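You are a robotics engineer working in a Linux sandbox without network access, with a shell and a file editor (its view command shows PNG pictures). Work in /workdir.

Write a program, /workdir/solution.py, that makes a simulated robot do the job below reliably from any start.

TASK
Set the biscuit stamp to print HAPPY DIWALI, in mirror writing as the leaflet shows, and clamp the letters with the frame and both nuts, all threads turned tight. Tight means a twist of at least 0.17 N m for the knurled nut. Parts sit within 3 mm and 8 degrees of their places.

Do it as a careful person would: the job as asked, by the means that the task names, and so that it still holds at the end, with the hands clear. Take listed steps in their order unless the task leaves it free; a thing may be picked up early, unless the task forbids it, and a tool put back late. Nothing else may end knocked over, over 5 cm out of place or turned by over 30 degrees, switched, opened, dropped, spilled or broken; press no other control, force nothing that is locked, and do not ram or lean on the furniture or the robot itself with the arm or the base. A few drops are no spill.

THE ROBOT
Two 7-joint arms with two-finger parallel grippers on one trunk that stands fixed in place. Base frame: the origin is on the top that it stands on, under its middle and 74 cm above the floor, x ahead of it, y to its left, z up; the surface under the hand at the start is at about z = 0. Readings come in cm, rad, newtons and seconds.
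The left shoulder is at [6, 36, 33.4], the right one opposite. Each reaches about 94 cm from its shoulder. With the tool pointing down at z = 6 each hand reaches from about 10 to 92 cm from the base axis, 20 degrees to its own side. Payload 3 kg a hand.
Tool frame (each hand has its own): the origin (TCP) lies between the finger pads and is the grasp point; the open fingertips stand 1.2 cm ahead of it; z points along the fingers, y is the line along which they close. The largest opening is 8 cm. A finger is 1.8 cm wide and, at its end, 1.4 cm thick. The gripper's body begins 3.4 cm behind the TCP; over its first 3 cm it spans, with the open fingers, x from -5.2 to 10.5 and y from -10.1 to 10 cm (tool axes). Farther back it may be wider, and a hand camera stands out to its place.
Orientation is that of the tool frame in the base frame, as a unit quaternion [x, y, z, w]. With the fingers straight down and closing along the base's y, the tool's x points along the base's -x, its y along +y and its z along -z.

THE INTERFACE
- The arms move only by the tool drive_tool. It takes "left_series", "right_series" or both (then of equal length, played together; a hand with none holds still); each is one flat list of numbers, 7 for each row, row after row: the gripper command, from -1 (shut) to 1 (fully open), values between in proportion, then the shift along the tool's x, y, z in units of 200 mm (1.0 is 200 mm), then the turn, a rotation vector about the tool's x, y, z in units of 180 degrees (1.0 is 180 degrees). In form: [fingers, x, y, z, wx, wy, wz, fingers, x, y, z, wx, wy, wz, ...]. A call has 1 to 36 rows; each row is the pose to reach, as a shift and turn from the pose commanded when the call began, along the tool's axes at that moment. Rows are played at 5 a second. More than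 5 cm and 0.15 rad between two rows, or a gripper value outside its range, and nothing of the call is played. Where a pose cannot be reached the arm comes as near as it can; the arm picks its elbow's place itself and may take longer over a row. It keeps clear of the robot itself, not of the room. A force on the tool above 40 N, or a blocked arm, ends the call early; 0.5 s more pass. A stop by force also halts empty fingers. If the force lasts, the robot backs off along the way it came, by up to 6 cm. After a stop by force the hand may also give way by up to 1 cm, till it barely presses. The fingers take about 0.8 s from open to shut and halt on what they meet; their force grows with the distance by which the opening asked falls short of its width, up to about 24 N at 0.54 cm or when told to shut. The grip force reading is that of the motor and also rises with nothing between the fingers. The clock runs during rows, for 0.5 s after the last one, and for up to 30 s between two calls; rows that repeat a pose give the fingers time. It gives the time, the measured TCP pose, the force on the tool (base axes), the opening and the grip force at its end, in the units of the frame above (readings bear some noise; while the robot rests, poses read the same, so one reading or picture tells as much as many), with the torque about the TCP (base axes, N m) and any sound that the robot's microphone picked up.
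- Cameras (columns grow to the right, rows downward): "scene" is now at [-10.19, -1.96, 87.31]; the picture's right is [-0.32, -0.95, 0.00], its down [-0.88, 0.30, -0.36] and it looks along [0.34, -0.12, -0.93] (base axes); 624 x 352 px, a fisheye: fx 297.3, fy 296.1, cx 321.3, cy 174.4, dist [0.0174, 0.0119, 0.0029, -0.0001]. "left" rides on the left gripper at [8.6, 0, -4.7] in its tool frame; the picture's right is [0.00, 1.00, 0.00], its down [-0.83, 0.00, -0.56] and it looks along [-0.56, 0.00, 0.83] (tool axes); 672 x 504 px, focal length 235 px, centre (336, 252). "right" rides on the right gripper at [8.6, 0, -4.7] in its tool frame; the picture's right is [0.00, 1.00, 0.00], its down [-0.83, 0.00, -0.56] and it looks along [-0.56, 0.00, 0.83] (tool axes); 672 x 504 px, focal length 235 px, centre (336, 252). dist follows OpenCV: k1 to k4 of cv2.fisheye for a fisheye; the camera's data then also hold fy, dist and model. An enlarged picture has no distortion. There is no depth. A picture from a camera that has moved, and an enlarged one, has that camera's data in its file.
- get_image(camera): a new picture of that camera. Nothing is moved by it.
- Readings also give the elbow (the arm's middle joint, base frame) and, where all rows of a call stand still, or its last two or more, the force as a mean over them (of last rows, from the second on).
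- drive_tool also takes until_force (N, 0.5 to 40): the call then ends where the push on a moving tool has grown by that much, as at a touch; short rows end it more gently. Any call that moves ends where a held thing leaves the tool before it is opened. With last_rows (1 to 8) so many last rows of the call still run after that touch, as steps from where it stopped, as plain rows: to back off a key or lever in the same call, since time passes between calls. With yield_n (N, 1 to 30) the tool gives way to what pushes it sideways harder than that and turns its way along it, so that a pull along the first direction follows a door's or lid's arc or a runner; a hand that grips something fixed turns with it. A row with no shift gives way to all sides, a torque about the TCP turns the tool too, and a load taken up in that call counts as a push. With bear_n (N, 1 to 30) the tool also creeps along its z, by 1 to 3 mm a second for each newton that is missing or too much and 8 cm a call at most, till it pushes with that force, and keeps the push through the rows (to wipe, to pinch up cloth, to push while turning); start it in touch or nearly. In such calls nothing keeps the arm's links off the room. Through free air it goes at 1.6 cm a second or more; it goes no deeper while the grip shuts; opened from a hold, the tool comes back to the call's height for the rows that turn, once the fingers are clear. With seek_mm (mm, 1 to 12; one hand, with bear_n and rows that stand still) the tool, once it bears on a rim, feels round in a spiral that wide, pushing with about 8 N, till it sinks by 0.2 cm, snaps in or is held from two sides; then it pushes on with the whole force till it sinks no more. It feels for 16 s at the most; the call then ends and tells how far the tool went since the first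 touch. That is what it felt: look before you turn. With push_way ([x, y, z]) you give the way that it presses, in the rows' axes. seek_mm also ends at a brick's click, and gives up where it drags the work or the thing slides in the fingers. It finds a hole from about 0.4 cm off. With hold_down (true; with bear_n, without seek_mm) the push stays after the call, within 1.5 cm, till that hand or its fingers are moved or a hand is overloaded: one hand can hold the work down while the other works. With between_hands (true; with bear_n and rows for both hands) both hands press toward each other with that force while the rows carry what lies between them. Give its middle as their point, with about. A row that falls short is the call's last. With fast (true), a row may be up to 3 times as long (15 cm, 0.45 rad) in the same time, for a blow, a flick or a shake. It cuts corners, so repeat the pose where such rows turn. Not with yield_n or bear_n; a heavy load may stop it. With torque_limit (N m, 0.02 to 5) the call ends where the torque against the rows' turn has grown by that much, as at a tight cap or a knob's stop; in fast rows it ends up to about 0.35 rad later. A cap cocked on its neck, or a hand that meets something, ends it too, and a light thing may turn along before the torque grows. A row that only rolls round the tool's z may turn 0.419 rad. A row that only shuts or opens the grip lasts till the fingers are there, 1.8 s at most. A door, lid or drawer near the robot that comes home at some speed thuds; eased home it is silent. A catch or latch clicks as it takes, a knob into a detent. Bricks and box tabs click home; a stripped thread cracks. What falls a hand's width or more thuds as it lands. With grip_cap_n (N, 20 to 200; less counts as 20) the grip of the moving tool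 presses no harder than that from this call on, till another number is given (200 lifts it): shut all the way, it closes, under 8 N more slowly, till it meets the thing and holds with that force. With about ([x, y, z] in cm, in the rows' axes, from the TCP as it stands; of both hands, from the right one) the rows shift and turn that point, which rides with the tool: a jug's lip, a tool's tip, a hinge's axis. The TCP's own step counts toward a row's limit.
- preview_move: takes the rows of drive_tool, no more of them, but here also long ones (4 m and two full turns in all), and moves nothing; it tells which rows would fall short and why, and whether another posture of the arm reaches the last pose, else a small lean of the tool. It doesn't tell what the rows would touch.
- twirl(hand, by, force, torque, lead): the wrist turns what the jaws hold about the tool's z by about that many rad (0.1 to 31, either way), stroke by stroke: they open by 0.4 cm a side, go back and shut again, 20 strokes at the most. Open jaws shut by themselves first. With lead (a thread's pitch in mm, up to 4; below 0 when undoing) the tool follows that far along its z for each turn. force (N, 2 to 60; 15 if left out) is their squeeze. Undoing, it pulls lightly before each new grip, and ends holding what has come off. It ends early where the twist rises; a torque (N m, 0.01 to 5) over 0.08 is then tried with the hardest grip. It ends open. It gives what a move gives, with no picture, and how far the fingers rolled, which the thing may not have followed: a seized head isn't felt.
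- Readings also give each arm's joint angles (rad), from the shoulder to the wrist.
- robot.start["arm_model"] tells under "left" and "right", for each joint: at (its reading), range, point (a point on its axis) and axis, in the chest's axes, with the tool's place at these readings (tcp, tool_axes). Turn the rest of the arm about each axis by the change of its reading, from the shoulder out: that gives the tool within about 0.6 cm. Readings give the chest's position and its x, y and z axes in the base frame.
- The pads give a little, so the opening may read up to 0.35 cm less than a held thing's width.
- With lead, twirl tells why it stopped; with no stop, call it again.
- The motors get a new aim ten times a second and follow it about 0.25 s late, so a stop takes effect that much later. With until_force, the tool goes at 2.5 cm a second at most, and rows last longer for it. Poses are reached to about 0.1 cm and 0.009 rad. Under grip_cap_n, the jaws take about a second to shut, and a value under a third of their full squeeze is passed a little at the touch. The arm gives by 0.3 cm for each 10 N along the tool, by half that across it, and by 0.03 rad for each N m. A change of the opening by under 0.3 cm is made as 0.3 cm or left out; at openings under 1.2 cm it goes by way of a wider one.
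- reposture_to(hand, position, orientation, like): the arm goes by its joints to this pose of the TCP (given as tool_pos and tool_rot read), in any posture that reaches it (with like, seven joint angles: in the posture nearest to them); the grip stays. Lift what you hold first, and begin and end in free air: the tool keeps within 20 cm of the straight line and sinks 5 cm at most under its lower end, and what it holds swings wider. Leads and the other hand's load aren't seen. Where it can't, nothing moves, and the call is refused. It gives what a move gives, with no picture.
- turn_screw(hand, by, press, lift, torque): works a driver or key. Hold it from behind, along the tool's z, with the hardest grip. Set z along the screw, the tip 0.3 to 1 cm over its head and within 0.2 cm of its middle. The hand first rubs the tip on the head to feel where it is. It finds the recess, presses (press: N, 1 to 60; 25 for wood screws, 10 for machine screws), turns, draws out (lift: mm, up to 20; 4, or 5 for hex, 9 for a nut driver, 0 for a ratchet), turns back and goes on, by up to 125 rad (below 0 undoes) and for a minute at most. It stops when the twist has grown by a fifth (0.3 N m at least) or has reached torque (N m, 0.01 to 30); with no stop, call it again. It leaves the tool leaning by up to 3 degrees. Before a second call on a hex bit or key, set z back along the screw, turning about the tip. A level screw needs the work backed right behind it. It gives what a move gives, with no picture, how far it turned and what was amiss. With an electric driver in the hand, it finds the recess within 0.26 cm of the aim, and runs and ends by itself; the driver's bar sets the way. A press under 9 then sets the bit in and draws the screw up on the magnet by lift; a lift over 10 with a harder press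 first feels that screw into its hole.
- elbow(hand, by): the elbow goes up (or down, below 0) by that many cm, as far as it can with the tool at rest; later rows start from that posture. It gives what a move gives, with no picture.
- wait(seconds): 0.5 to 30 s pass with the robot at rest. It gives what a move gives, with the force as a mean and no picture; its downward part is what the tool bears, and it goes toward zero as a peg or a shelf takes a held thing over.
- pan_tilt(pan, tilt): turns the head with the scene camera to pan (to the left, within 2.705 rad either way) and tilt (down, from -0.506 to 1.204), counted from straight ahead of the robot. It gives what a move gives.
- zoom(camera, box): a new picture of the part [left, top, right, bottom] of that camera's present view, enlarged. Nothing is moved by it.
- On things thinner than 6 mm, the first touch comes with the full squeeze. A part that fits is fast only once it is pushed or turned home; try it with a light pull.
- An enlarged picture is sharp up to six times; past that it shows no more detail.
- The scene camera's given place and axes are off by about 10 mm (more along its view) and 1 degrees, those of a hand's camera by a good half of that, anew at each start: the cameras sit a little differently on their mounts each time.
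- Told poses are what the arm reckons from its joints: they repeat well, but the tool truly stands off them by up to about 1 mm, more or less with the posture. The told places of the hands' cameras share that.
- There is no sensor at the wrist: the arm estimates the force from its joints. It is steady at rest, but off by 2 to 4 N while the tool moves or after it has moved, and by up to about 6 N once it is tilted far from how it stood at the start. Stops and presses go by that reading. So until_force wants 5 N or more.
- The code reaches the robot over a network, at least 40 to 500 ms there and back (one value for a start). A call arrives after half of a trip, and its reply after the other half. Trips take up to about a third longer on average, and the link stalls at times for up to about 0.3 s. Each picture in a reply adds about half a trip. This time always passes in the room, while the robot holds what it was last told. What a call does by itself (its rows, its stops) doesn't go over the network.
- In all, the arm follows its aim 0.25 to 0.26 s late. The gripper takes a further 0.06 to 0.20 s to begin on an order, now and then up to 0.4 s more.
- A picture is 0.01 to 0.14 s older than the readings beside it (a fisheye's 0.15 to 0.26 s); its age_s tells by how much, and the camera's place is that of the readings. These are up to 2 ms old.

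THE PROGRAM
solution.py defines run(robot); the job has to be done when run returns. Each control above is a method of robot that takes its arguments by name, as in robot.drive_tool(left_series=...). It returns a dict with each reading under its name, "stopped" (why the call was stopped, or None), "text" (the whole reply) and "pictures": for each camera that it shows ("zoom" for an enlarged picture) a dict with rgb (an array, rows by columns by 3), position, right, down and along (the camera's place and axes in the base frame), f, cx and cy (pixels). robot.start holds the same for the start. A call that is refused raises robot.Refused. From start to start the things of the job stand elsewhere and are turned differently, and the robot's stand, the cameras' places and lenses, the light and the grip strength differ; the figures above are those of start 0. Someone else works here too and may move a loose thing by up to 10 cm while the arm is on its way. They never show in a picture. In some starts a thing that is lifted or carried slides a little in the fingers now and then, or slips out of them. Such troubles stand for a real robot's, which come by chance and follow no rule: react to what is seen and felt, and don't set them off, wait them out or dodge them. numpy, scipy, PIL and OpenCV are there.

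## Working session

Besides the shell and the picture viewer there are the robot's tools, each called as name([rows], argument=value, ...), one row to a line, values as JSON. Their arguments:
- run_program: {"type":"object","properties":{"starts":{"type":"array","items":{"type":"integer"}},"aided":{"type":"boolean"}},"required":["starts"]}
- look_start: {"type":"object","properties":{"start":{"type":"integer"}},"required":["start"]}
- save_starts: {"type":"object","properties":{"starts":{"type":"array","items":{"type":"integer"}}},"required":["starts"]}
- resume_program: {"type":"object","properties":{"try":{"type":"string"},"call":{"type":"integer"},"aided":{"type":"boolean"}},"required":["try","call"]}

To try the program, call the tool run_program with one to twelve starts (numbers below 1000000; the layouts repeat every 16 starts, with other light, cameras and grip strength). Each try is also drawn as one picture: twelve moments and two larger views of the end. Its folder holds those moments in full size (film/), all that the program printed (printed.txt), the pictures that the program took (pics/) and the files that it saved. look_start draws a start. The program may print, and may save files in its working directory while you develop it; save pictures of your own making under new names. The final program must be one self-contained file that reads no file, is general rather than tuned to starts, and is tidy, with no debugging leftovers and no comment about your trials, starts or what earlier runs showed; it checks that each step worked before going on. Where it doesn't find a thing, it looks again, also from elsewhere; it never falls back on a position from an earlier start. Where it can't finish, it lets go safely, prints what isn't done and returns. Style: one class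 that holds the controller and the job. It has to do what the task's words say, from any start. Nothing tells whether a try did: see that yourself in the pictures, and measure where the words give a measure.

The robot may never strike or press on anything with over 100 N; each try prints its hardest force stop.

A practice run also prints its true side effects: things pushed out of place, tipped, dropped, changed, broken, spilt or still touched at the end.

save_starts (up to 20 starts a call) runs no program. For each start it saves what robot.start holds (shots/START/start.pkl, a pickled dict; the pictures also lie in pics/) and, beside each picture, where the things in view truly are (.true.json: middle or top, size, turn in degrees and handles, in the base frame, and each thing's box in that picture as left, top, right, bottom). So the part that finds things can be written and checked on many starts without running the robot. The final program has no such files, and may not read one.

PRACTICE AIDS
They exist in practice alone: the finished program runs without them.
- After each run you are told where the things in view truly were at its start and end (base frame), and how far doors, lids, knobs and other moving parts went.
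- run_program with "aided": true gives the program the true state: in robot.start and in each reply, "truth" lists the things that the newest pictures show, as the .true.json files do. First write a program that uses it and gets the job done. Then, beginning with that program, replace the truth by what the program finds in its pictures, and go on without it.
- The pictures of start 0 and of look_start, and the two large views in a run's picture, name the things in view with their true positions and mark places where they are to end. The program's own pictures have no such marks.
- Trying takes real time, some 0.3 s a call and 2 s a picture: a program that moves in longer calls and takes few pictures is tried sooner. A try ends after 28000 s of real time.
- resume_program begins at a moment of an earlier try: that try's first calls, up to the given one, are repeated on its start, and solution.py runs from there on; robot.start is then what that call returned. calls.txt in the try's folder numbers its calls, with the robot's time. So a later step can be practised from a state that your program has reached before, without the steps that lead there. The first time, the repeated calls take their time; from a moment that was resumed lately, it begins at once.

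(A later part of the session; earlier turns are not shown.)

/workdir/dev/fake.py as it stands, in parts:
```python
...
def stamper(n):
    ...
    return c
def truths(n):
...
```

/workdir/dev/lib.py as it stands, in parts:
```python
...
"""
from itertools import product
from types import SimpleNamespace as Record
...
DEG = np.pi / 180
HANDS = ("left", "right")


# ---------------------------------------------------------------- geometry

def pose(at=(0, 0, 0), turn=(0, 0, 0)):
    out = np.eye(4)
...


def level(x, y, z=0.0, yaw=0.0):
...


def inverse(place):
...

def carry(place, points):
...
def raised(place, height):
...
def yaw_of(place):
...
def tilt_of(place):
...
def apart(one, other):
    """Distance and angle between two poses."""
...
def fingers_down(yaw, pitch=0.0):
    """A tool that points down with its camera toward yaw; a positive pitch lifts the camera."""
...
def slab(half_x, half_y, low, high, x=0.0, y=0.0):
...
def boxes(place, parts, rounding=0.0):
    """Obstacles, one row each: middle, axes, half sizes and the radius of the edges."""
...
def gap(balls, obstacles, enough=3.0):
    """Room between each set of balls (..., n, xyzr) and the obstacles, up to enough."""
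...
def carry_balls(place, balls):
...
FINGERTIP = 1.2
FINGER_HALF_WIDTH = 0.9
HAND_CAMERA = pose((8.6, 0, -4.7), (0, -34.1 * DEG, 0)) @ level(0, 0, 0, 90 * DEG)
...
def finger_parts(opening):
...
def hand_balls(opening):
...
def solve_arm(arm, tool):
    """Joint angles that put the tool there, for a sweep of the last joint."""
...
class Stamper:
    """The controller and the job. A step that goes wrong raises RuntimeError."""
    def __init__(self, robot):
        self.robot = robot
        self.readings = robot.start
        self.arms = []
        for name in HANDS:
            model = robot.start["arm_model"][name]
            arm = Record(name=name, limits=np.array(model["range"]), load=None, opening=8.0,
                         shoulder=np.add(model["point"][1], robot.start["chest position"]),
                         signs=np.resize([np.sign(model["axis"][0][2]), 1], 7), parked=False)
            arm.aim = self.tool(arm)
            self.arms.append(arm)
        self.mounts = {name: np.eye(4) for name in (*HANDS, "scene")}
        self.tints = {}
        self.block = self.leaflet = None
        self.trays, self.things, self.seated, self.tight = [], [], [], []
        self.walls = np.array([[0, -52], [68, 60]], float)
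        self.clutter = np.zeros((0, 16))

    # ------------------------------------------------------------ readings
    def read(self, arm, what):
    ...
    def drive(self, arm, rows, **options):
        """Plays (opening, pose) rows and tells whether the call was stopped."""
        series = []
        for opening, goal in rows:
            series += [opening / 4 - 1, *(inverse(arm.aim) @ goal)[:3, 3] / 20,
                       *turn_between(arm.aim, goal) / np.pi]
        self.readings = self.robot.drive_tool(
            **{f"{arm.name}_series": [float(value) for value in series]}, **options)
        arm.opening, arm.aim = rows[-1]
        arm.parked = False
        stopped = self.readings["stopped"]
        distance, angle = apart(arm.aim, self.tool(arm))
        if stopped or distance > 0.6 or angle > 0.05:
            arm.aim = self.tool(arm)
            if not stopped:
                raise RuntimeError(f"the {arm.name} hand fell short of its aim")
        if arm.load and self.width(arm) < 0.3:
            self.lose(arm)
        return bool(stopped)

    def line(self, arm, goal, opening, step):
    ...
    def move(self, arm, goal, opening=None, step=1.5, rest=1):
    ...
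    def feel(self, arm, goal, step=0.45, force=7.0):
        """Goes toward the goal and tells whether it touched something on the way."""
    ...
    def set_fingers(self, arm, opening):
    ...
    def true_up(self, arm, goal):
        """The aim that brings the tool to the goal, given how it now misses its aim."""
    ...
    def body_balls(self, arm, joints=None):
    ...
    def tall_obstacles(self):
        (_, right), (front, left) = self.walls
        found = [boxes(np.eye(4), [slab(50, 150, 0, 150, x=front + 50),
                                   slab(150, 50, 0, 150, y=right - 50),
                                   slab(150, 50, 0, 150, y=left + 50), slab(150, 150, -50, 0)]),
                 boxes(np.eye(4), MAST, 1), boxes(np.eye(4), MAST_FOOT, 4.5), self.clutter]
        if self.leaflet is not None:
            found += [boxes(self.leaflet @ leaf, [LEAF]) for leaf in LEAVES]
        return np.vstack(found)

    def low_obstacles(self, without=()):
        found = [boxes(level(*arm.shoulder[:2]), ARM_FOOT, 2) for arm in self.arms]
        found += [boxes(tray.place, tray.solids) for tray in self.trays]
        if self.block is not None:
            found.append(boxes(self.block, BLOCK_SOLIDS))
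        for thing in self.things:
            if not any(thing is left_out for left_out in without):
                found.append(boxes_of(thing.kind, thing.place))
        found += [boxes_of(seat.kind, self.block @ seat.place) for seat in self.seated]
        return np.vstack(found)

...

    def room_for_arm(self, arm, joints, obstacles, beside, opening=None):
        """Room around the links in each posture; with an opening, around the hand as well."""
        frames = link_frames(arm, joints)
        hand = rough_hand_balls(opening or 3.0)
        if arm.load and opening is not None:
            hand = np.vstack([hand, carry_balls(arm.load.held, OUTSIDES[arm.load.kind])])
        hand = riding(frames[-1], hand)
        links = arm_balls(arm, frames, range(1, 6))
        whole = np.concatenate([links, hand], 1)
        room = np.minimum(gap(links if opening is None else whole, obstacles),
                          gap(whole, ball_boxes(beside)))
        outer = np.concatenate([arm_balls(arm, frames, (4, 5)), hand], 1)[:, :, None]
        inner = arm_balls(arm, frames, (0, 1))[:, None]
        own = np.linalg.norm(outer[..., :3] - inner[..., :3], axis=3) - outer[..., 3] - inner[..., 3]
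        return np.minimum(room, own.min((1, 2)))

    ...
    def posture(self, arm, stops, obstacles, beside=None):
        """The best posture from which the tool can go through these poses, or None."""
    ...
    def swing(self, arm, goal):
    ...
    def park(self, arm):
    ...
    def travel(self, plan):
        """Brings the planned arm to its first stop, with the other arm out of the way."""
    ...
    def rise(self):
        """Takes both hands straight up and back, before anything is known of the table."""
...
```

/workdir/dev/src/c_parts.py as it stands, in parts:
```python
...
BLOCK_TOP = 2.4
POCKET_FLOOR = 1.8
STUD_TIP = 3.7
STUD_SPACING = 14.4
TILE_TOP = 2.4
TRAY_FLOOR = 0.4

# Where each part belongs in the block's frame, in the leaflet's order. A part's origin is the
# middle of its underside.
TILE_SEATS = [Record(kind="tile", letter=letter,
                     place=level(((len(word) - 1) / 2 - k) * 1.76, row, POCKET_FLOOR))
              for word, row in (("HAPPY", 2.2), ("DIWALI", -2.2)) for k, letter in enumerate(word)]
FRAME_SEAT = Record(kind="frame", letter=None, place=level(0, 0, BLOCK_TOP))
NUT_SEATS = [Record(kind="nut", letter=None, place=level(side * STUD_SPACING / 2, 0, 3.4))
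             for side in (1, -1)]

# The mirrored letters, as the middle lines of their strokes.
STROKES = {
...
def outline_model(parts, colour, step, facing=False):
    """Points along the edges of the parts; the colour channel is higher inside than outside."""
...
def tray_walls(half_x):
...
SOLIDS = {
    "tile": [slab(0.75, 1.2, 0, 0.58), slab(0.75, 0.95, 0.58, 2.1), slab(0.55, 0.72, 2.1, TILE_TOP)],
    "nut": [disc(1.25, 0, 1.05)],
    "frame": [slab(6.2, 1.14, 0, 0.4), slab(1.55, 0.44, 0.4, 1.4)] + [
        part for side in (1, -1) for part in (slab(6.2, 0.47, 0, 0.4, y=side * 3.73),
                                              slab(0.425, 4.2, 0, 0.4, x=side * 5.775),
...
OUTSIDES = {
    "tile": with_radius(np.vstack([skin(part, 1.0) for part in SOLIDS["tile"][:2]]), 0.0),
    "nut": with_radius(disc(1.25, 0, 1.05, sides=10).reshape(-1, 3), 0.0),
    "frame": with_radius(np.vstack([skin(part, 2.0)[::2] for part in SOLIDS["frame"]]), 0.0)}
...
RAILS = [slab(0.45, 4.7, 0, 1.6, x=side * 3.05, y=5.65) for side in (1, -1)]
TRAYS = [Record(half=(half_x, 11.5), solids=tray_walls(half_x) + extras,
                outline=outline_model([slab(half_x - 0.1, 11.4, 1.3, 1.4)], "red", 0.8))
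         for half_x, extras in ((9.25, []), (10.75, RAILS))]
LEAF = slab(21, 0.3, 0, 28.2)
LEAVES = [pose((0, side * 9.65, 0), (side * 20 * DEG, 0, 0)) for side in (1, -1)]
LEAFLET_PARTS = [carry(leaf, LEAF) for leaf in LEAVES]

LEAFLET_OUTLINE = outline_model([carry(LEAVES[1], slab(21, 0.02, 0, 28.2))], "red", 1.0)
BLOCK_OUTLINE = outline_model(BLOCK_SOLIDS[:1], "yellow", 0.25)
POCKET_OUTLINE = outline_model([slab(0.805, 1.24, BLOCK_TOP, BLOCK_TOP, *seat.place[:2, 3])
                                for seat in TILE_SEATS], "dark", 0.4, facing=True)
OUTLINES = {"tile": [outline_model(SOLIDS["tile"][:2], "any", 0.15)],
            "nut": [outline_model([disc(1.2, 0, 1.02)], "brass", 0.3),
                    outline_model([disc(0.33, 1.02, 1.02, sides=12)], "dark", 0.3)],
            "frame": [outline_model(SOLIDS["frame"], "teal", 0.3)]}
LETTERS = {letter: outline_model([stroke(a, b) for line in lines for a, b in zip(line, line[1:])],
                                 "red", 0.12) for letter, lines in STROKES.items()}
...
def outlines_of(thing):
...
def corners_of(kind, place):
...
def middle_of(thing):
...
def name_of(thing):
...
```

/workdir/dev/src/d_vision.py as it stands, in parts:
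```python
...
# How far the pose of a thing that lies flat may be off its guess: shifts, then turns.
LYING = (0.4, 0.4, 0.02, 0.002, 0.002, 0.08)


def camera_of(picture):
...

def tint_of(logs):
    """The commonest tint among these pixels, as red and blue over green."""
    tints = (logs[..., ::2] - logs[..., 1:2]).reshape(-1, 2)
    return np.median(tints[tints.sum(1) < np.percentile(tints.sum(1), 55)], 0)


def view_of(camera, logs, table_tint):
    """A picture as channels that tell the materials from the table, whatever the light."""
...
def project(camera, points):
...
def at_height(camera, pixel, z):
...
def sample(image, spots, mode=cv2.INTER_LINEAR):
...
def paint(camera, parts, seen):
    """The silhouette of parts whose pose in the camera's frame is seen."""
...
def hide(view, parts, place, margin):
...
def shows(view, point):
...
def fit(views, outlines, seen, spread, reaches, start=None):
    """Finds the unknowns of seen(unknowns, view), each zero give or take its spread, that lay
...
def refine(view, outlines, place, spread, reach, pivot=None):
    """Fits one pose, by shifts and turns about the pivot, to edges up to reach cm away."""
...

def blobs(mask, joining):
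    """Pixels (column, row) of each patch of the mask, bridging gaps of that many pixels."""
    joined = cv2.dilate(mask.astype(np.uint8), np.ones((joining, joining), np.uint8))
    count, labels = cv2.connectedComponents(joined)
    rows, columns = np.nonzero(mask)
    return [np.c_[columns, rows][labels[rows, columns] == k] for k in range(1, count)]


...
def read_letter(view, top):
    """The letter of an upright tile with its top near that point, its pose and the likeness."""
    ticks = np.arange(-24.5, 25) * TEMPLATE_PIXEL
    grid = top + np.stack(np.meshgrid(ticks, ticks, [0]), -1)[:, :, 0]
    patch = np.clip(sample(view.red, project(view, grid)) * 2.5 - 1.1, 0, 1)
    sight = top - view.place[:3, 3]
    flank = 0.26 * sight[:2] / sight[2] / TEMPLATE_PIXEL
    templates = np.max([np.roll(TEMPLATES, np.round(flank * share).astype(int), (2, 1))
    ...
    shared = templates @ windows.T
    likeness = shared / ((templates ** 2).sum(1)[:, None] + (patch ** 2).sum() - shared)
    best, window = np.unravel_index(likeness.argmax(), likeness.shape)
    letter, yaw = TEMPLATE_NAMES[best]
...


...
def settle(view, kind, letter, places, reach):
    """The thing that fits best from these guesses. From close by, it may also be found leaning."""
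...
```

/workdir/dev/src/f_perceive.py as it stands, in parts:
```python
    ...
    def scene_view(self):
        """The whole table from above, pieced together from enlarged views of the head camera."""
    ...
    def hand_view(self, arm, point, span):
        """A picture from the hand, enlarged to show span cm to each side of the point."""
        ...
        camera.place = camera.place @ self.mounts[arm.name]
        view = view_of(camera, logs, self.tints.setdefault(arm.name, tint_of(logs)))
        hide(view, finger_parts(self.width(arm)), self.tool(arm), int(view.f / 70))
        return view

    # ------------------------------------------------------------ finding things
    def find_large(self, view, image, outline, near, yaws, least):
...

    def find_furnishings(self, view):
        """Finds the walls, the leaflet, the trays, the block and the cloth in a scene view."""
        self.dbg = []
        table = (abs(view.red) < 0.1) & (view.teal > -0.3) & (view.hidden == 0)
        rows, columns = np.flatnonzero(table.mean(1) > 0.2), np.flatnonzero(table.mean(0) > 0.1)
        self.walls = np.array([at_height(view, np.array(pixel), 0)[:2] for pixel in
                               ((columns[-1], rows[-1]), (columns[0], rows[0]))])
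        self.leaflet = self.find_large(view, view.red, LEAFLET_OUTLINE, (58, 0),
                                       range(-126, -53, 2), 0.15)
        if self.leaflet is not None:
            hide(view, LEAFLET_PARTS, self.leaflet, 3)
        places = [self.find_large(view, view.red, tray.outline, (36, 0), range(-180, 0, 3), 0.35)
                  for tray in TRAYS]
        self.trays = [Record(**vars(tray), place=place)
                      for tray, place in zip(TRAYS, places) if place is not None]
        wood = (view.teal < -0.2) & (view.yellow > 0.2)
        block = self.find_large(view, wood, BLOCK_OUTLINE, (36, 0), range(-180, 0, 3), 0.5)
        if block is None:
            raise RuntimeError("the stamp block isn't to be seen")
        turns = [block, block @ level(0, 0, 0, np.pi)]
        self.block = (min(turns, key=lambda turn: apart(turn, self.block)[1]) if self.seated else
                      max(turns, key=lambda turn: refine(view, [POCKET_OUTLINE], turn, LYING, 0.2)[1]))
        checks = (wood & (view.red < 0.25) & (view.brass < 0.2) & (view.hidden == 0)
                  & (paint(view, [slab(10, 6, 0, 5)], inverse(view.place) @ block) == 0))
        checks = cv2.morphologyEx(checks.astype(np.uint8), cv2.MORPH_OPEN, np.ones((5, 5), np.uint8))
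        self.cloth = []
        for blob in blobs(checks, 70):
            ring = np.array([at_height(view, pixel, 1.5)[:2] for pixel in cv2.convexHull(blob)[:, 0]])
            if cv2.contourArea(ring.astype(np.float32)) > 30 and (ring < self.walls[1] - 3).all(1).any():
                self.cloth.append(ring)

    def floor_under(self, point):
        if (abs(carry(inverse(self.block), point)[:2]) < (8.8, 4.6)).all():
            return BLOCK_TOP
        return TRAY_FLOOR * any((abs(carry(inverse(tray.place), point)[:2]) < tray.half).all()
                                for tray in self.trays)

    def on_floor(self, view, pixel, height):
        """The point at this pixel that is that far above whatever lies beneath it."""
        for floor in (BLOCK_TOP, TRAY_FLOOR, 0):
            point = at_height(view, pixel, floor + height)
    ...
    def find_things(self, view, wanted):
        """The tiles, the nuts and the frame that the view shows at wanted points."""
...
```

```bash
cd /workdir/dev/src; python - <<'EOF'
s=open('c_parts.py').read()
s=s.replace('''TRAYS = [Record(half=(half_x, 11.5), solids=tray_walls(half_x) + extras,
                outline=outline_model([slab(half_x - 0.1, 11.4, 1.3, 1.4)], "red", 0.8))
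         for half_x, extras in ((9.25, []), (10.75, RAILS))]''','''TRAYS = [Record(half=(half_x, 11.5), solids=tray_walls(half_x) + extras,
                outline=outline_model([slab(half_x - 0.1, 11.4, 1.3, 1.4)], "red", 0.4))
         for half_x, extras in ((9.25, []), (10.75, RAILS))]''')
s=s.replace('''LEAFLET_OUTLINE =''','''RAIL_OUTLINE = outline_model(RAILS, "any", 0.4)
LEAFLET_OUTLINE =''')
s=s.replace('''NUT_SEATS = [Record(kind="nut", letter=None, place=level(side * STUD_SPACING / 2, 0, 3.4))
             for side in (1, -1)]
''','''NUT_SEATS = [Record(kind="nut", letter=None, place=level(side * STUD_SPACING / 2, 0, NUT_START),
                    stroke=np.array(yaws) * DEG) for side, yaws in ((1, (46, -20)), (-1, (200, 134)))]
''').replace('''TILE_TOP = 2.4
''','''NUT_START = 3.4
NUT_HOME = 2.8
TILE_TOP = 2.4
''').replace('''# middle of its underside.
''','''# middle of its underside. A nut's stroke runs between the yaws that keep the fingers off the tiles.
''')
s+='''

def pinch(yaw, pitch, height):
    """A tool over the origin with the lowest edge of its fingertips at that height."""
    lift = FINGER_HALF_WIDTH * abs(np.sin(pitch)) + 0.5 * np.cos(pitch)
    return raised(fingers_down(yaw, pitch), height + lift) @ pose((0, 0, 0.5 - FINGERTIP))


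def grips_on(thing, square):
    """Ways to take a part: square to it, as its seat needs, or any that will move it."""
    pitches = (0, 10, -10, 20, -20, 30, -30, 40)
    if tilt_of(thing.place) < 30 * DEG:
        stand = thing.place
        yaws, heights = {"tile": ((0, 180) if square else range(0, 360, 15), (0.85, 1.15, 1.5)),
                         "nut": (range(0, 360, 15), (0.2, 0.55)),
                         "frame": ((90, 270) if square else (0, 90, 180, 270), (0.6,))}[thing.kind]
        ways = [(yaw, pitch, 0, abs(pitch) / 20 + (thing.kind == "tile" and yaw % 90 > 0))
                for yaw, pitch in product(yaws, pitches)]
    elif square:
        return
    else:
        # A fallen part is best taken aslant from its top end, so that it can be stood up.
        heading = thing.place[:2, 2 if abs(thing.place[2, 2]) < 0.8 else 0]
        stand = level(*middle_of(thing)[:2], corners_of(thing.kind, thing.place)[:, 2].min(),
                      np.arctan2(heading[1], heading[0]))
        shift, heights = 0.5 * (thing.kind == "tile"), (0.2, 0.6)
        ways = [(180, 40, shift, 0), (0, -30, shift, 0)] + [
            (yaw, pitch, 0, 8 + abs(pitch) / 20) for yaw, pitch in product(range(0, 360, 30), pitches)]
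    corners = corners_of(thing.kind, inverse(stand) @ thing.place)
    for (yaw, pitch, shift, cost), height, play in product(ways, heights, (1.0, 0.55)):
        tool = level(shift, 0) @ pinch(yaw * DEG, pitch * DEG, height)
        width = 2 * abs(corners[corners[:, 2] > height] @ tool[:3, 1]).max()
        place = thing.place
        if thing.kind == "nut" and stand is place:
            place = place @ level(0, 0, 0, yaw * DEG)
        yield Record(thing=thing, tool=stand @ tool, held=inverse(stand @ tool) @ place, width=width,
                     opening=width + play, cost=cost + 1.5 * (height - heights[0] + 1 - play))


def seatings(seat):
    """The poses, in the block's frame, in which a part may go to its seat."""
    turns = [0, np.pi] if seat.letter in (None, "H", "I") else [0]
    start = seat.stroke[0] if seat.kind == "nut" else 0
    return [seat.place @ level(0, 0, 0, start + turn) for turn in turns]
'''
open('c_parts.py','w').write(s)

s=open('d_vision.py').read()
s=s.replace("(templates ** 2).sum(1)[:, None] + (patch ** 2).sum() - shared","(templates ** 2).sum(1)[:, None] + (windows ** 2).sum(1) - shared")
s=s.replace('''def tint_of(logs):
    """The commonest tint among these pixels, as red and blue over green."""
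    tints = (logs[..., ::2] - logs[..., 1:2]).reshape(-1, 2)
    return np.median(tints[tints.sum(1) < np.percentile(tints.sum(1), 55)], 0)
''','''def tint_of(logs):
    """The tint of the green table top among these pixels, as red and blue over green."""
    tints = (logs[..., ::2] - logs[..., 1:2]).reshape(-1, 2)
    return np.median(tints[tints.sum(1) < np.percentile(tints.sum(1), 60)], 0)
''')
open('d_vision.py','w').write(s)

s=open('e_motion.py').read()
s=s.replace('''        self.walls = np.array([[0, -52], [68, 60]], float)
        self.clutter = np.zeros((0, 16))
''','''        self.walls = np.array([[0, -52], [68, 52]], float)
        self.cloth = np.zeros((0, 16))
        self.bare, self.unseen, self.lost_at = None, [], None
''').replace("self.clutter]","self.cloth]")
s=s.replace('''        if arm.load and self.width(arm) < 0.3:
            self.lose(arm)
        return bool(stopped)
''','''        self.check_load(arm)
        return bool(stopped)

    def check_load(self, arm):
        if arm.load and self.width(arm) < 0.3:
            name, arm.load, self.lost_at = name_of(arm.load), None, self.tool(arm)[:3, 3]
            raise RuntimeError(f"the {name} slipped out of the {arm.name} hand")
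''').replace('''                if arm.load and self.width(arm) < 0.3:
                    self.lose(arm)
''','''                self.check_load(arm)
''')
s=s.replace('''    def room_for_arm(''','''    def room_for_hand(self, tools, opening, obstacles):
        balls = hand_balls(opening)
        return gap(np.array([carry_balls(tool, balls) for tool in tools]), obstacles, 1.5)

    def room_for_arm(''')
open('e_motion.py','w').write(s)

s=open('f_perceive.py').read()
s=s.replace('''        view = view_of(camera, logs, self.tints.setdefault(arm.name, tint_of(logs)))
        hide(view, finger_parts(self.width(arm)), self.tool(arm), int(view.f / 70))
        return view
''','''        if arm.name not in self.tints:
            spots = project(camera, self.bare)
            spots = spots[((spots > 0) & (spots < camera.size[::-1])).all(1)]
            self.tints[arm.name] = tint_of(sample(logs, spots[None]))
        view = view_of(camera, logs, self.tints[arm.name])
        hide(view, finger_parts(self.width(arm)), self.tool(arm), int(view.f / 70))
        if self.leaflet is not None:
            hide(view, [carry(leaf, slab(21.4, 0.3, 0, 12)) for leaf in LEAVES], self.leaflet, 3)
        return view

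    def vantage(self, arms, point, yaws, distance):
        """Takes a hand to where its camera looks at the point; gives that arm, or None."""
        obstacles, plans = self.obstacles(), []
        for arm, yaw, pitch in product(arms, yaws, (0, 20 * DEG)):
            tool = fingers_down(yaw * DEG, pitch)
            tool[:3, 3] = point - carry(tool @ HAND_CAMERA, (0, 0, distance))
            if self.room_for_hand([tool], 8, obstacles)[0] > 1:
                plans.append(self.posture(arm, [tool], obstacles))
        plan = cheapest(plans)
        if plan:
            self.travel(plan)
            self.move(plan.arm, plan.stops[0], 7.0)
            return plan.arm

    def calibrate(self, arm):
        """Finds how the hand's camera sits, from views of the block."""
        views, block = [], self.block
        self.mounts[arm.name] = np.eye(4)
        for yaw, aside in ((90, 0), (180, 5), (180, -5), (270, 0)):
            middle = carry(block, (0, 0, BLOCK_TOP))
            if self.vantage([arm], middle + (0, aside, 0), [yaw], 17):
                views.append(self.hand_view(arm, middle, 12))

        def seen(values, view):
            return inverse(view.place @ pose(values[:3], values[3:6])) @ block @ pose(
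                values[6:9], values[9:])

        if len(views) < 3:
            raise RuntimeError(f"the {arm.name} hand can't look at the block")
        spread = (0.5, 0.5, 0.5, 0.015, 0.015, 0.015, 1.5, 1.5, 0.01, 0.001, 0.001, 0.03)
        values, _ = fit(views, [BLOCK_OUTLINE], seen, spread, (70, 50, 40, 30, 16, 8))
        values, quality = fit(views, [BLOCK_OUTLINE, POCKET_OUTLINE], seen, spread, (6, 4, 3, 3), values)
        note("calibrate", arm.name, values, quality)
        if quality < 0.6:
            raise RuntimeError(f"the block doesn't show where expected to the {arm.name} hand")
        self.mounts[arm.name] = pose(values[:3], values[3:6])
        self.block = block @ pose(values[6:9], values[9:])

    def calibrate_head(self, view, block_seen):
        """Corrects the head camera by the block, which the hands have measured."""
        error = self.block @ inverse(block_seen)
        if apart(self.block, block_seen)[0] < 4:
            place = error @ view.place
            values, _ = fit([view], [BLOCK_OUTLINE], lambda values, _: inverse(
                place @ pose(values[:3], values[3:])) @ self.block, (1, 1, 1.5, 0.015, 0.015, 0.015),
                            (8, 4, 3))
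            self.mounts["scene"] = (place @ pose(values[:3], values[3:]) @ inverse(view.place)
                                    @ self.mounts["scene"])
''')
a=s.index('    def find_furnishings'); b=s.index('    def floor_under')
s=s[:a]+'''    def find_furnishings(self, view):
        """Finds the walls, the leaflet, the trays, the block and the cloth in a scene view."""
        self.dbg = []
        table = (abs(view.red) < 0.1) & (view.teal > -0.3) & (view.hidden == 0)
        rows, columns = np.flatnonzero(table.mean(1) > 0.2), np.flatnonzero(table.mean(0) > 0.1)
        self.walls = np.array([at_height(view, np.array(pixel), 0)[:2] for pixel in (
            (columns[-1] - 14, rows[-1]), (columns[0], rows[0] + 14))])
        self.bare = np.array([at_height(view, pixel[::-1] * 20, 0)
                              for pixel in np.argwhere(table[::20, ::20])])
        self.leaflet = self.find_large(view, view.red, LEAFLET_OUTLINE, (58, 0),
                                       range(-126, -53, 2), 0.15)
        if self.leaflet is not None:
            hide(view, LEAFLET_PARTS, self.leaflet, 3)
        self.trays, rest = [], Record(**{**vars(view), "hidden": view.hidden.copy()})
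        for tray in TRAYS:
            place = self.find_large(rest, view.red, tray.outline, (36, 0), range(-180, 0, 3), 0.35)
            if place is not None:
                hide(rest, tray.solids, place, 8)
                self.trays.append(Record(**vars(tray), place=facing(view, RAIL_OUTLINE, place)))
        wood = (view.teal < -0.2) & (view.yellow > 0.2)
        block = self.find_large(view, wood, BLOCK_OUTLINE, (36, 0), range(-180, 0, 3), 0.5)
        if block is None:
            raise RuntimeError("the stamp block isn't to be seen")
        if not self.seated:
            block = facing(view, POCKET_OUTLINE, block)
        elif apart(block, self.block)[1] > np.pi / 2:
            block = block @ level(0, 0, 0, np.pi)
        self.block = block
        checks = (wood & (view.red < 0.25) & (view.brass < 0.2) & (view.hidden == 0)
                  & (paint(view, [slab(10, 6, 0, 5)], inverse(view.place) @ block) == 0))
        checks = cv2.morphologyEx(checks.astype(np.uint8), cv2.MORPH_OPEN, np.ones((5, 5), np.uint8))
        self.cloth = np.zeros((0, 16))
        for blob in blobs(checks, 70):
            ring = np.float32([at_height(view, pixel, 1.5)[:2] for pixel in cv2.convexHull(blob)[:, 0]])
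            middle, size, angle = cv2.minAreaRect(ring)
            if cv2.contourArea(ring) > 30 and (middle < self.walls[1] - 3).all():
                self.cloth = np.vstack([self.cloth, boxes(level(*middle, 0, angle * DEG), [
                    slab(size[0] / 2 + 1, size[1] / 2 + 1, -5, 6)], 4)])

'''+s[b:]
s+='''
    def hide_seated(self, view):
        margin = int(0.2 * view.f / np.linalg.norm(view.place[:3, 3] - self.block[:3, 3]))
        for seat in self.seated:
            hide(view, SOLIDS[seat.kind], self.block @ seat.place, margin)
            if seat.kind == "nut":
                hide(view, SOLIDS["nut"], raised(self.block @ seat.place, NUT_HOME - NUT_START), margin)

    def update_things(self, view, wanted):
        """Brings the list of loose things up to date for the wanted points of the view."""
        self.hide_seated(view)
        found, kept = self.find_things(view, wanted), []
        for thing in self.things:
            if wanted(middle_of(thing)) and shows(view, middle_of(thing)):
                again = settle(view, thing.kind, thing.letter, [thing.place], 0.4)
                again.quality -= 0.1
                found += [again] * int(again.quality > 0.5)
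            else:
                kept.append(thing)
        self.things = []
        for thing in sorted(found, key=lambda thing: -thing.quality - 0.2 * bool(thing.letter)) + kept:
            if not any(thing.kind == known.kind and np.linalg.norm(
                    (middle_of(thing) - middle_of(known))[:2]) < (20 if thing.kind == "frame" else 1.3)
                       for known in self.things):
                self.things.append(thing)

    def survey(self):
        view = self.scene_view()
        self.unseen = [spot for spot in SEARCH_SPOTS if not shows(view, spot)]
        self.find_furnishings(view)
        self.update_things(view, lambda point: ((point[:2] > self.walls[0] + 1)
                                                & (point[:2] < self.walls[1] - 1)).all())
        note("survey", self)
        return view

    def look_around(self, arm, point, span):
        view = self.hand_view(arm, point, span)
        for tray in self.trays:
            rim = carry(tray.place, tray.outline.points)
            near = np.linalg.norm(rim - point, axis=1) < 9
            if near.sum() > 20:
                stretch = Record(**{**vars(tray.outline), "points": tray.outline.points[near],
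                                    "along": tray.outline.along[near]})
                place, quality = refine(view, [stretch], tray.place,
                                        (0.2, 0.2, 0.001, 0.001, 0.001, 0.005), 0.4)
                note("tray", place[:2, 3] - tray.place[:2, 3], quality)
                tray.place = place if quality > 0.4 else tray.place
        self.update_things(view, lambda spot: np.linalg.norm((spot - point)[:2]) < span)
        note("look", self, arm, point, span)

    def search(self, enough):
        """Looks over the table with the hands, from two sides, until enough() holds."""
        spots = sorted(SEARCH_SPOTS, key=lambda spot: spot not in self.unseen)
        if self.lost_at is not None:
            first = (*self.lost_at[:2], 0)
            spots = [first] + sorted(spots, key=lambda spot: np.linalg.norm(np.subtract(spot, first)))
        tours = [(spot, side) for group in (spots[:3], spots[3:]) for side in (0, 1) for spot in group]
        for spot, side in tours:
            yaws = np.array((0, 45, 90, 315)) * np.sign(spot[1] or 1) * -1 + 180 * side
            arm = self.vantage(self.arms, np.array(spot, float), yaws, 25)
            if arm:
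                self.look_around(arm, np.array(spot, float), 15)
                if enough():
                    return

    def locate_block(self, arm, point):
        """Measures the block anew with the hand's camera; gives the view."""
        view = self.hand_view(arm, point, 9)
        bare = Record(**{**vars(view), "hidden": view.hidden.copy()})
        self.hide_seated(bare)
        if arm.load:
            hide(bare, SOLIDS[arm.load.kind], self.tool(arm) @ arm.load.held, int(view.f / 50))
        rough, _ = refine(bare, [BLOCK_OUTLINE], self.block, LYING, 1.0)
        rough = level(*rough[:2, 3], 0, yaw_of(rough))
        block, quality = refine(bare, [BLOCK_OUTLINE, POCKET_OUTLINE], rough,
                                (0.2, 0.2, 0.03, 0.002, 0.002, 0.02), 0.15)
        note("block", self, block, quality)
        if quality < 0.5:
            raise RuntimeError("the block isn't where it was")
        self.block = block
        return view

    def measure_load(self, arm):
        """Measures how the part sits in the fingers, in case it has slid."""
        load, tool = arm.load, self.tool(arm)
        view = self.hand_view(arm, carry(tool @ load.held, (0, 0, 0.6)), 9 if load.kind == "frame" else 2.5)
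        spread = (0.08, 0.05, 0.08, 0.01, 0.03, 0.02)
        best, quality = refine(view, outlines_of(load), tool @ load.held, spread, 0.25, tool)
        first = quality
        for down, pitch in product((-0.4, 0, 0.4, 0.8), (0, 0.25, -0.25)) if quality < 0.75 else ():
            guess = tool @ pose((0, 0, down), (0, pitch, 0)) @ load.held
            place, other = refine(view, outlines_of(load), guess, np.multiply(spread, 2.5), 0.4, tool)
            if other > quality + 0.05:
                best, quality = place, other
        note("load", self, arm, inverse(tool) @ best, first, quality)
        if quality < 0.4:
            raise RuntimeError(f"the {name_of(load)} doesn't sit well in the fingers")
        load.held = inverse(tool) @ best

    def seen_offset(self, view, seat):
        """How far above its seat a part appears to be, or None if it doesn't show there."""
        outlines = [LETTERS[seat.letter]] if seat.letter else OUTLINES[seat.kind]
        tries = [refine(view, outlines, raised(self.block @ seat.place, up),
                        (0.03, 0.03, 0.3, 0.005, 0.005, 0.02), 0.25) for up in (0, -0.6, 0.6)]
        place, quality = max(tries, key=lambda entry: entry[1])
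        note("seen", name_of(seat), (inverse(self.block @ seat.place) @ place)[:3, 3], quality)
        return (inverse(self.block @ seat.place) @ place)[2, 3] if quality > 0.5 else None

    def check_seats(self, view, seats):
        for seat in seats:
            offset = self.seen_offset(view, seat)
            if offset is None or offset > 0.25:
                self.seated.remove(seat)
                raise RuntimeError(f"the {name_of(seat)} isn't in its place")
'''
open('f_perceive.py','w').write(s)
s=open('d_vision.py').read()
s=s.replace('''def blobs(mask''','''def facing(view, outline, place):
    """The pose or its half turn, whichever the outline fits better."""
    return max((place, place @ level(0, 0, 0, np.pi)),
               key=lambda turn: refine(view, [outline], turn, LYING, 0.2)[1])


def blobs(mask''')
s=s.replace('''LYING = (0.4, 0.4, 0.02, 0.002, 0.002, 0.08)
''','''LYING = (0.4, 0.4, 0.02, 0.002, 0.002, 0.08)
SEARCH_SPOTS = list(product((15, 36, 57), (-42, 42, 0, -21, 21), (0,)))
''')
open('d_vision.py','w').write(s)
s=open('a_geometry.py').read()
s=s.replace('''HANDS = ("left", "right")
''','''HANDS = ("left", "right")


def note(*what):
    pass
''')
s+='''

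def cheapest(plans):
    return min(filter(None, plans), key=lambda plan: plan.cost, default=None)
'''
open('a_geometry.py','w').write(s)
s=open('c_parts.py').read()
s=s.replace('TILE_SEATS = [Record(','TILE_SEATS = [Seat(').replace('FRAME_SEAT = Record(','FRAME_SEAT = Seat(').replace('NUT_SEATS = [Record(','NUT_SEATS = [Seat(')
s=s.replace('Seat(','Record(')
open('c_parts.py','w').write(s)
EOF
cat > g_job.py <<'EOF'

    # ------------------------------------------------------------ taking and putting down

    def plan_seating(self, arm, seat, held, width, obstacles):
        plans = []
        for place in seatings(seat):
            goal = self.block @ place @ inverse(held)
            way = [goal, raised(goal, 1.5)]
            stops = [raised(goal, 6.5), goal]
            if seat.kind == "nut":
                stops.append(self.turned(goal, seat, seat.stroke[1] - seat.stroke[0]))
                way.append(stops[-1])
            if self.room_for_hand(way, width + RELEASE, obstacles).min() > 0.03:
                plan = self.posture(arm, stops, obstacles)
                if plan:
                    plan.place = place
                    plan.cost += 8 * max(0.1 - self.room_for_hand(way, width, obstacles).min(), 0)
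                    plans.append(plan)
        return cheapest(plans)

    def plan_pick(self, things, seat):
        """The best way to take one of these things; with a seat, to take it straight there."""
        best, onward = None, {}
        around = {id(thing): self.obstacles([thing]) for thing in things}
        grips = [grip for thing in things for grip in grips_on(thing, seat is not None)]
        for grip in grips:
            above = raised(grip.tool, 2.5)
            grip.stops = [above @ pose((0, 0, -3.5)), above, grip.tool]
            grip.at_hand = [arm for arm in self.arms if grip.thing.close and np.less(
                apart(arm.aim, grip.stops[0]), (3, 0.3)).all()]
            grip.cost -= len(grip.at_hand)
        for grip in sorted(grips, key=lambda grip: grip.cost):
            if best and grip.cost > best.cost - 1.2:
                break
            obstacles = around[id(grip.thing)]
            room = self.room_for_hand([grip.tool, raised(grip.tool, 0.6), raised(grip.tool, 1.5),
                                       *grip.stops[:2]], grip.opening, obstacles)
            cost = grip.cost + 4 * max(0.6 - room[1:].min(), 0)
            if room.min() < 0.1 or best and cost > best.cost - 1.2:
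                continue
            for arm in grip.at_hand or self.arms:
                plan = self.posture(arm, grip.stops, obstacles)
                if plan and seat:
                    key = (arm.name, id(grip.thing), *grip.held.round(2).ravel())
                    if key not in onward:
                        onward[key] = self.plan_seating(arm, seat, grip.held, grip.width, obstacles)
                    if not onward[key]:
                        continue
                    plan.cost += onward[key].cost
                if plan:
                    plan.cost, plan.grip, plan.direct = plan.cost + cost, grip, seat is not None
                    best = cheapest([best, plan])
        return best

    def take(self, plan):
        arm, grip = plan.arm, plan.grip
        self.move(arm, grip.stops[1] if apart(arm.aim, grip.stops[0])[0] < 0.6 else grip.stops[0],
                  grip.opening, rest=0)
        if self.feel(arm, grip.stops[1]) or self.feel(arm, self.true_up(arm, grip.tool), 0.35):
            note("touch", self, arm, grip.tool)
            if apart(self.tool(arm), grip.tool)[0] > 0.3:
                raise RuntimeError(f"the fingers met something at the {name_of(grip.thing)}")
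        self.set_fingers(arm, 0.0)
        note("grip", self, arm, grip)
        if not grip.width - (0.25 if plan.direct else 1.0) < self.width(arm) < grip.width + 0.25:
            self.set_fingers(arm, grip.opening)
            raise RuntimeError(f"the fingers didn't close well on the {name_of(grip.thing)}")
        miss = (inverse(grip.tool) @ self.tool(arm))[:3, 3] * (1, 0, 1)
        arm.load = Record(kind=grip.thing.kind, letter=grip.thing.letter, held=pose(-miss) @ grip.held)
        self.things = [thing for thing in self.things if thing is not grip.thing]
        rows = self.line(arm, grip.stops[1], None, 0.8)
        if self.drive(arm, rows + [(0.0, grip.stops[1] @ pose((0, 0, -k))) for k in (1.2, 2.4, 3.5)]):
            raise RuntimeError(f"the {name_of(grip.thing)} is caught on something")

    def release(self, arm, opening):
        arm.load = None
        self.set_fingers(arm, opening)
        self.move(arm, raised(arm.aim, 2.0), step=0.7, rest=0)
        self.move(arm, raised(arm.aim, 3.5))

    def put_down(self, arm):
        """Sets the load on a free spot of the table, as near to upright as the wrist allows."""
        load = arm.load
        centre = corners_of(load.kind, np.eye(4)).mean(0) * (0, 0, 0.7)

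        def lowest(tool):
            return corners_of(load.kind, tool @ load.held)[:, 2].min()

        def unrest(pitch):
            place = fingers_down(0, pitch) @ load.held
            return carry(place, centre)[2] - lowest(fingers_down(0, pitch)) + 0.6 * tilt_of(place)

        pitch = min(np.arange(-30, 41, 2) * DEG, key=unrest)
        obstacles, low, tall = self.obstacles(), self.low_obstacles(), self.tall_obstacles()
        spots = np.array([(x, y, 6, 0) for x, y in product(range(14, 62, 2), range(-40, 41, 2))])
        free = (np.minimum(gap(spots[:, None] - (0, 0, 5, 0), low, 10),
                           10 if load.kind == "frame" else 5.5)
                + 0.5 * np.minimum(gap(spots[:, None] + (0, 0, 6, 0), tall, 12), 11)
                - 0.02 * np.linalg.norm(spots[:, :2] - arm.aim[:2, 3], axis=1)
                - 0.04 * np.linalg.norm(spots[:, :2] - (28, 0), axis=1))
        for x, y in spots[np.argsort(-free)[:60:3], :2]:
            plans = []
            for yaw in range(0, 360, 30):
                tool = fingers_down(yaw * DEG, pitch)
                goal = level(x, y, -lowest(tool)) @ tool
                balls = carry_balls(goal @ load.held, OUTSIDES[load.kind])
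                if self.room_for_hand([goal], 4, obstacles)[0] > 0 and gap(balls, low) > 0.8:
                    plans.append(self.posture(arm, [raised(goal, 6), goal], obstacles))
            plan = cheapest(plans)
            if plan and plan.cost < 3:
                break
        if not plan:
            raise RuntimeError(f"no room to put the {name_of(load)} down")
        self.travel(plan)
        goal = plan.stops[1]
        self.move(arm, raised(goal, 2.0), rest=0)
        self.feel(arm, raised(goal, -0.5), 0.2, 6)
        place = self.tool(arm) @ load.held
        self.release(arm, self.width(arm) + 1.6)
        self.things.append(Record(kind=load.kind, letter=load.letter, place=place, close=False))
        self.look_around(arm, np.array([x, y, 1.0]), 8)

    def drag_out(self, thing):
        """Slides a part that is hemmed in toward free room, with the shut fingers on its top."""
        obstacles, middle = self.obstacles([thing]), middle_of(thing)
        top = corners_of(thing.kind, thing.place)[:, 2].max()
        balls = carry_balls(raised(thing.place, 0.3), OUTSIDES[thing.kind])
        rim = balls[balls[:, 2] > middle[2]]
        ways = [np.array([np.cos(angle), np.sin(angle), 0, 0]) for angle in np.arange(16) * np.pi / 8]
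        way = max(ways, key=lambda way: sum(gap(rim * (1, 1, 0, 1) + (0, 0, top - 0.15, 0) + way * far,
                                                obstacles, far) / far for far in (0.7, 1.5, 3.5)))[:3]
        plans = []
        for arm, yaw in product(self.arms, range(0, 360, 30)):
            touch = level(*middle[:2] + 0.6 * way[:2]) @ pinch(yaw * DEG, 0, top)
            stops = [raised(touch, 5), touch, pose(3.8 * way) @ touch]
            room = self.room_for_hand(stops, 0, obstacles).min()
            plans.append(self.posture(arm, stops, obstacles) if room > 0 else None)
            if plans[-1]:
                plans[-1].cost -= 4 * min(room, 0.5)
        plan = cheapest(plans)
        if not plan:
            raise RuntimeError(f"the {name_of(thing)} is out of reach")
        arm = plan.arm
        self.travel(plan)
        if not thing.close:
            self.move(arm, plan.stops[0], 5.0)
            return self.look_around(arm, middle, 8)
        self.move(arm, raised(plan.stops[1], 1.2), 0.0, rest=4)
        if self.feel(arm, raised(plan.stops[1], -0.5), 0.15, 6):
            self.move(arm, raised(arm.aim, -0.15))
            self.feel(arm, pose(3.8 * way) @ arm.aim, 0.3, 15)
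        self.release(arm, 0.0)
        self.move(arm, arm.aim, 5.0)
        self.look_around(arm, middle + 2 * way, 8)

    def candidates(self, seat):
        """Loose things that suit the seat, or else tiles whose letter can't be read as they lie."""
        def suiting(letter):
            return [thing for thing in self.things if (thing.kind, thing.letter) == (seat.kind, letter)]

        def known():
            return suiting(seat.letter) or suiting(None)

        if not known():
            self.survey()
        if not known():
            self.search(known)
        if not known():
            raise RuntimeError(f"no {name_of(seat)} is to be found")
        return known()

    def fetch(self, seat):
        """Gets a part for the seat into a hand, moving it first if need be; gives the arm."""
        for _ in range(12):
            things = self.candidates(seat)
            plan = (things[0].letter == seat.letter and self.plan_pick(things, seat)
                    or self.plan_pick(things, None))
            note("plan", self, plan)
            if not plan:
                self.drag_out(max(things, key=lambda thing: thing.close))
            elif not plan.grip.at_hand:
                self.travel(plan)
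                self.move(plan.arm, plan.stops[0], max(plan.grip.opening, 3.0))
                self.look_around(plan.arm, middle_of(plan.grip.thing), 10 if seat.kind == "frame" else 8)
            else:
                self.take(plan)
                if plan.direct:
                    return plan.arm
                self.put_down(plan.arm)
        raise RuntimeError(f"the {name_of(seat)} can't be got hold of")

    # ------------------------------------------------------------ the job

    def turned(self, tool, seat, angle):
        stud = level(*carry(self.block, seat.place[:3, 3]))
        return stud @ level(0, 0, 0, angle) @ inverse(stud) @ tool

    def insert(self, arm, seat):
        """Lowers the load into its seat, feeling for the way in; tells whether it went home."""
        load, entry = arm.load, ENTRY[seat.kind]
        plan = self.plan_seating(arm, seat, load.held, self.width(arm), self.obstacles())
        if not plan:
            return False
        self.travel(plan)
        for offsets in SEARCH_OFFSETS:
            self.move(arm, raised(self.block @ plan.place @ inverse(load.held), 4.9 - seat.place[2, 3]),
                      rest=2)
            self.measure_load(arm)
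            self.locate_block(arm, carry(self.block, seat.place[:3, 3] * (0.6, 0.4, 1)))
            goal = self.block @ plan.place @ inverse(load.held)
            if self.room_for_hand([goal], self.width(arm) + RELEASE, self.obstacles())[0] < -0.15:
                return False
            for offset in offsets:
                shifted = pose(self.block[:3, :2] @ offset) @ goal
                over = max(self.tool(arm)[2, 3] - goal[2, 3], entry + 0.3)
                self.move(arm, raised(shifted, over))
                if over < entry + 0.6 or not self.feel(arm, raised(shifted, entry + 0.3), 0.3, 6):
                    self.move(arm, self.true_up(arm, raised(shifted, entry + 0.3)))
                    self.feel(arm, raised(arm.aim, -entry - 0.6), 0.12, 6)
                height = self.tool(arm)[2, 3] - goal[2, 3]
                note("insert", self, arm, offset, height, shifted)
                if height < min(entry / 2, 0.3):
                    return True
                self.move(arm, raised(arm.aim, 0.3), rest=0)
        return False

    def fill(self, seat):
        """Brings the right part to a seat and checks that it is there."""
        arm = self.fetch(seat)
        if not self.insert(arm, seat):
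            raise RuntimeError(f"the {name_of(seat)} didn't go into its place")
        if seat.kind == "nut":
            self.move(arm, self.turned(arm.aim, seat, seat.stroke[1] - seat.stroke[0]))
        self.seated.append(seat)
        self.release(arm, self.width(arm) + RELEASE)
        self.check_seats(self.locate_block(arm, carry(self.block, seat.place[:3, 3])), [seat])

    def inspect(self):
        """Looks at the stamp from above and checks every part that should be on it."""
        middle = carry(self.block, (0, 0, BLOCK_TOP))
        arm = self.vantage(self.arms, middle, (150, 180, 210), 17)
        if not arm:
            raise RuntimeError("the stamp can't be looked at")
        self.check_seats(self.locate_block(arm, middle), self.seated)

    def nut_tool(self, seat, yaw, pitch=0.0):
        return self.block @ level(*seat.place[:2, 3]) @ pinch(yaw, pitch, NUT_HOME + 0.27)

    def plan_tightening(self, seat, far):
        """Postures for the hand that turns a nut and for the one that steadies the other nut."""
        obstacles, plans = self.obstacles(), []
        cage = self.nut_tool(far, np.arctan2(0, far.place[0, 3]), -20 * DEG)
        stops = [self.nut_tool(seat, yaw) for yaw in np.linspace(*seat.stroke, 3)]
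        for arm in self.arms:
            hold = self.posture(self.other(arm), [raised(cage, 6), cage], obstacles)
            if hold:
                joints = solve_arm(hold.arm, cage)
                beside = self.body_balls(hold.arm, joints[abs(joints - hold.joints).sum(1).argmin()])
                plans.append(self.posture(arm, [raised(stops[0], 6)] + stops, obstacles, beside))
                if plans[-1]:
                    plans[-1].cost, plans[-1].hold = plans[-1].cost + hold.cost, hold
        return cheapest(plans)

    def straddle(self, arm, seat, yaw, pitch, opening):
        """Lowers the open fingers around a nut on its stud."""
        self.move(arm, arm.aim, opening)
        view = self.locate_block(arm, carry(self.block, seat.place[:3, 3] * (0.8, 1, 1)))
        self.check_seats(view, [seat])
        goal = self.nut_tool(seat, yaw, pitch)
        self.move(arm, raised(goal, 2.2))
        if self.feel(arm, self.true_up(arm, goal), 0.25) and apart(self.tool(arm), goal)[0] > 0.2:
            raise RuntimeError("the fingers met something at the nut")

    def tighten(self, seat):
        """Turns a nut down in strokes. The other hand keeps the block from turning along, and
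        the push that it takes for this measures the twist."""
        far = NUT_SEATS[seat is NUT_SEATS[0]]
        plan = self.plan_tightening(seat, far)
        if not plan:
            raise RuntimeError("the hands can't both get at the nuts")
        arm, holder = plan.arm, plan.hold.arm
        self.travel(plan.hold)
        self.straddle(holder, far, np.arctan2(0, far.place[0, 3]), -20 * DEG, 2.9)
        self.swing(arm, plan.joints)
        self.straddle(arm, seat, seat.stroke[0], 0.0, 3.05)
        sweep = [arm.aim @ level(0, 0, 0, angle) for angle in np.linspace(0, np.ptp(seat.stroke), 5)]
        across, firm = self.block[:3, 1], 0
        for count in range(45):
            slack = self.read(holder, "force")
            if self.drive(arm, [(0.0, tool) for tool in sweep + sweep[-1:]]):
                raise RuntimeError("the turning hand was stopped")
            twist = abs((self.read(holder, "force") - slack) @ across) * STUD_SPACING / 100
            gripped = self.width(arm) > 2.1
            note("stroke", self, arm, count, twist, slack)
            if self.drive(arm, [(3.05, tool) for tool in sweep[::-1]]) or not gripped:
                raise RuntimeError("the turning hand has lost the nut")
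            firm = firm + 1 if twist > TIGHT else 0
            if firm == 2:
                break
        self.release(arm, 3.05)
        offset = self.seen_offset(self.locate_block(arm, carry(self.block, seat.place[:3, 3])), seat)
        self.release(holder, 3.3)
        if firm < 2 or offset is None or offset > NUT_HOME - NUT_START + 0.2:
            raise RuntimeError("the nut didn't come down tight")
        self.tight.append(seat)

    def prepare(self):
        self.robot.pan_tilt(pan=0.0, tilt=1.0)
        view = self.survey()
        block_seen = self.block
        for arm in self.arms:
            self.calibrate(arm)
        self.calibrate_head(view, block_seen)
        self.things = []
        self.survey()
        self.calibrated = True

    def clear_hands(self):
        """Lifts both hands, sets down what they hold and takes them out of the way."""
        for arm in self.arms:
            if arm.aim[2, 3] < 12:
                if not arm.load and self.width(arm) > 0.3:
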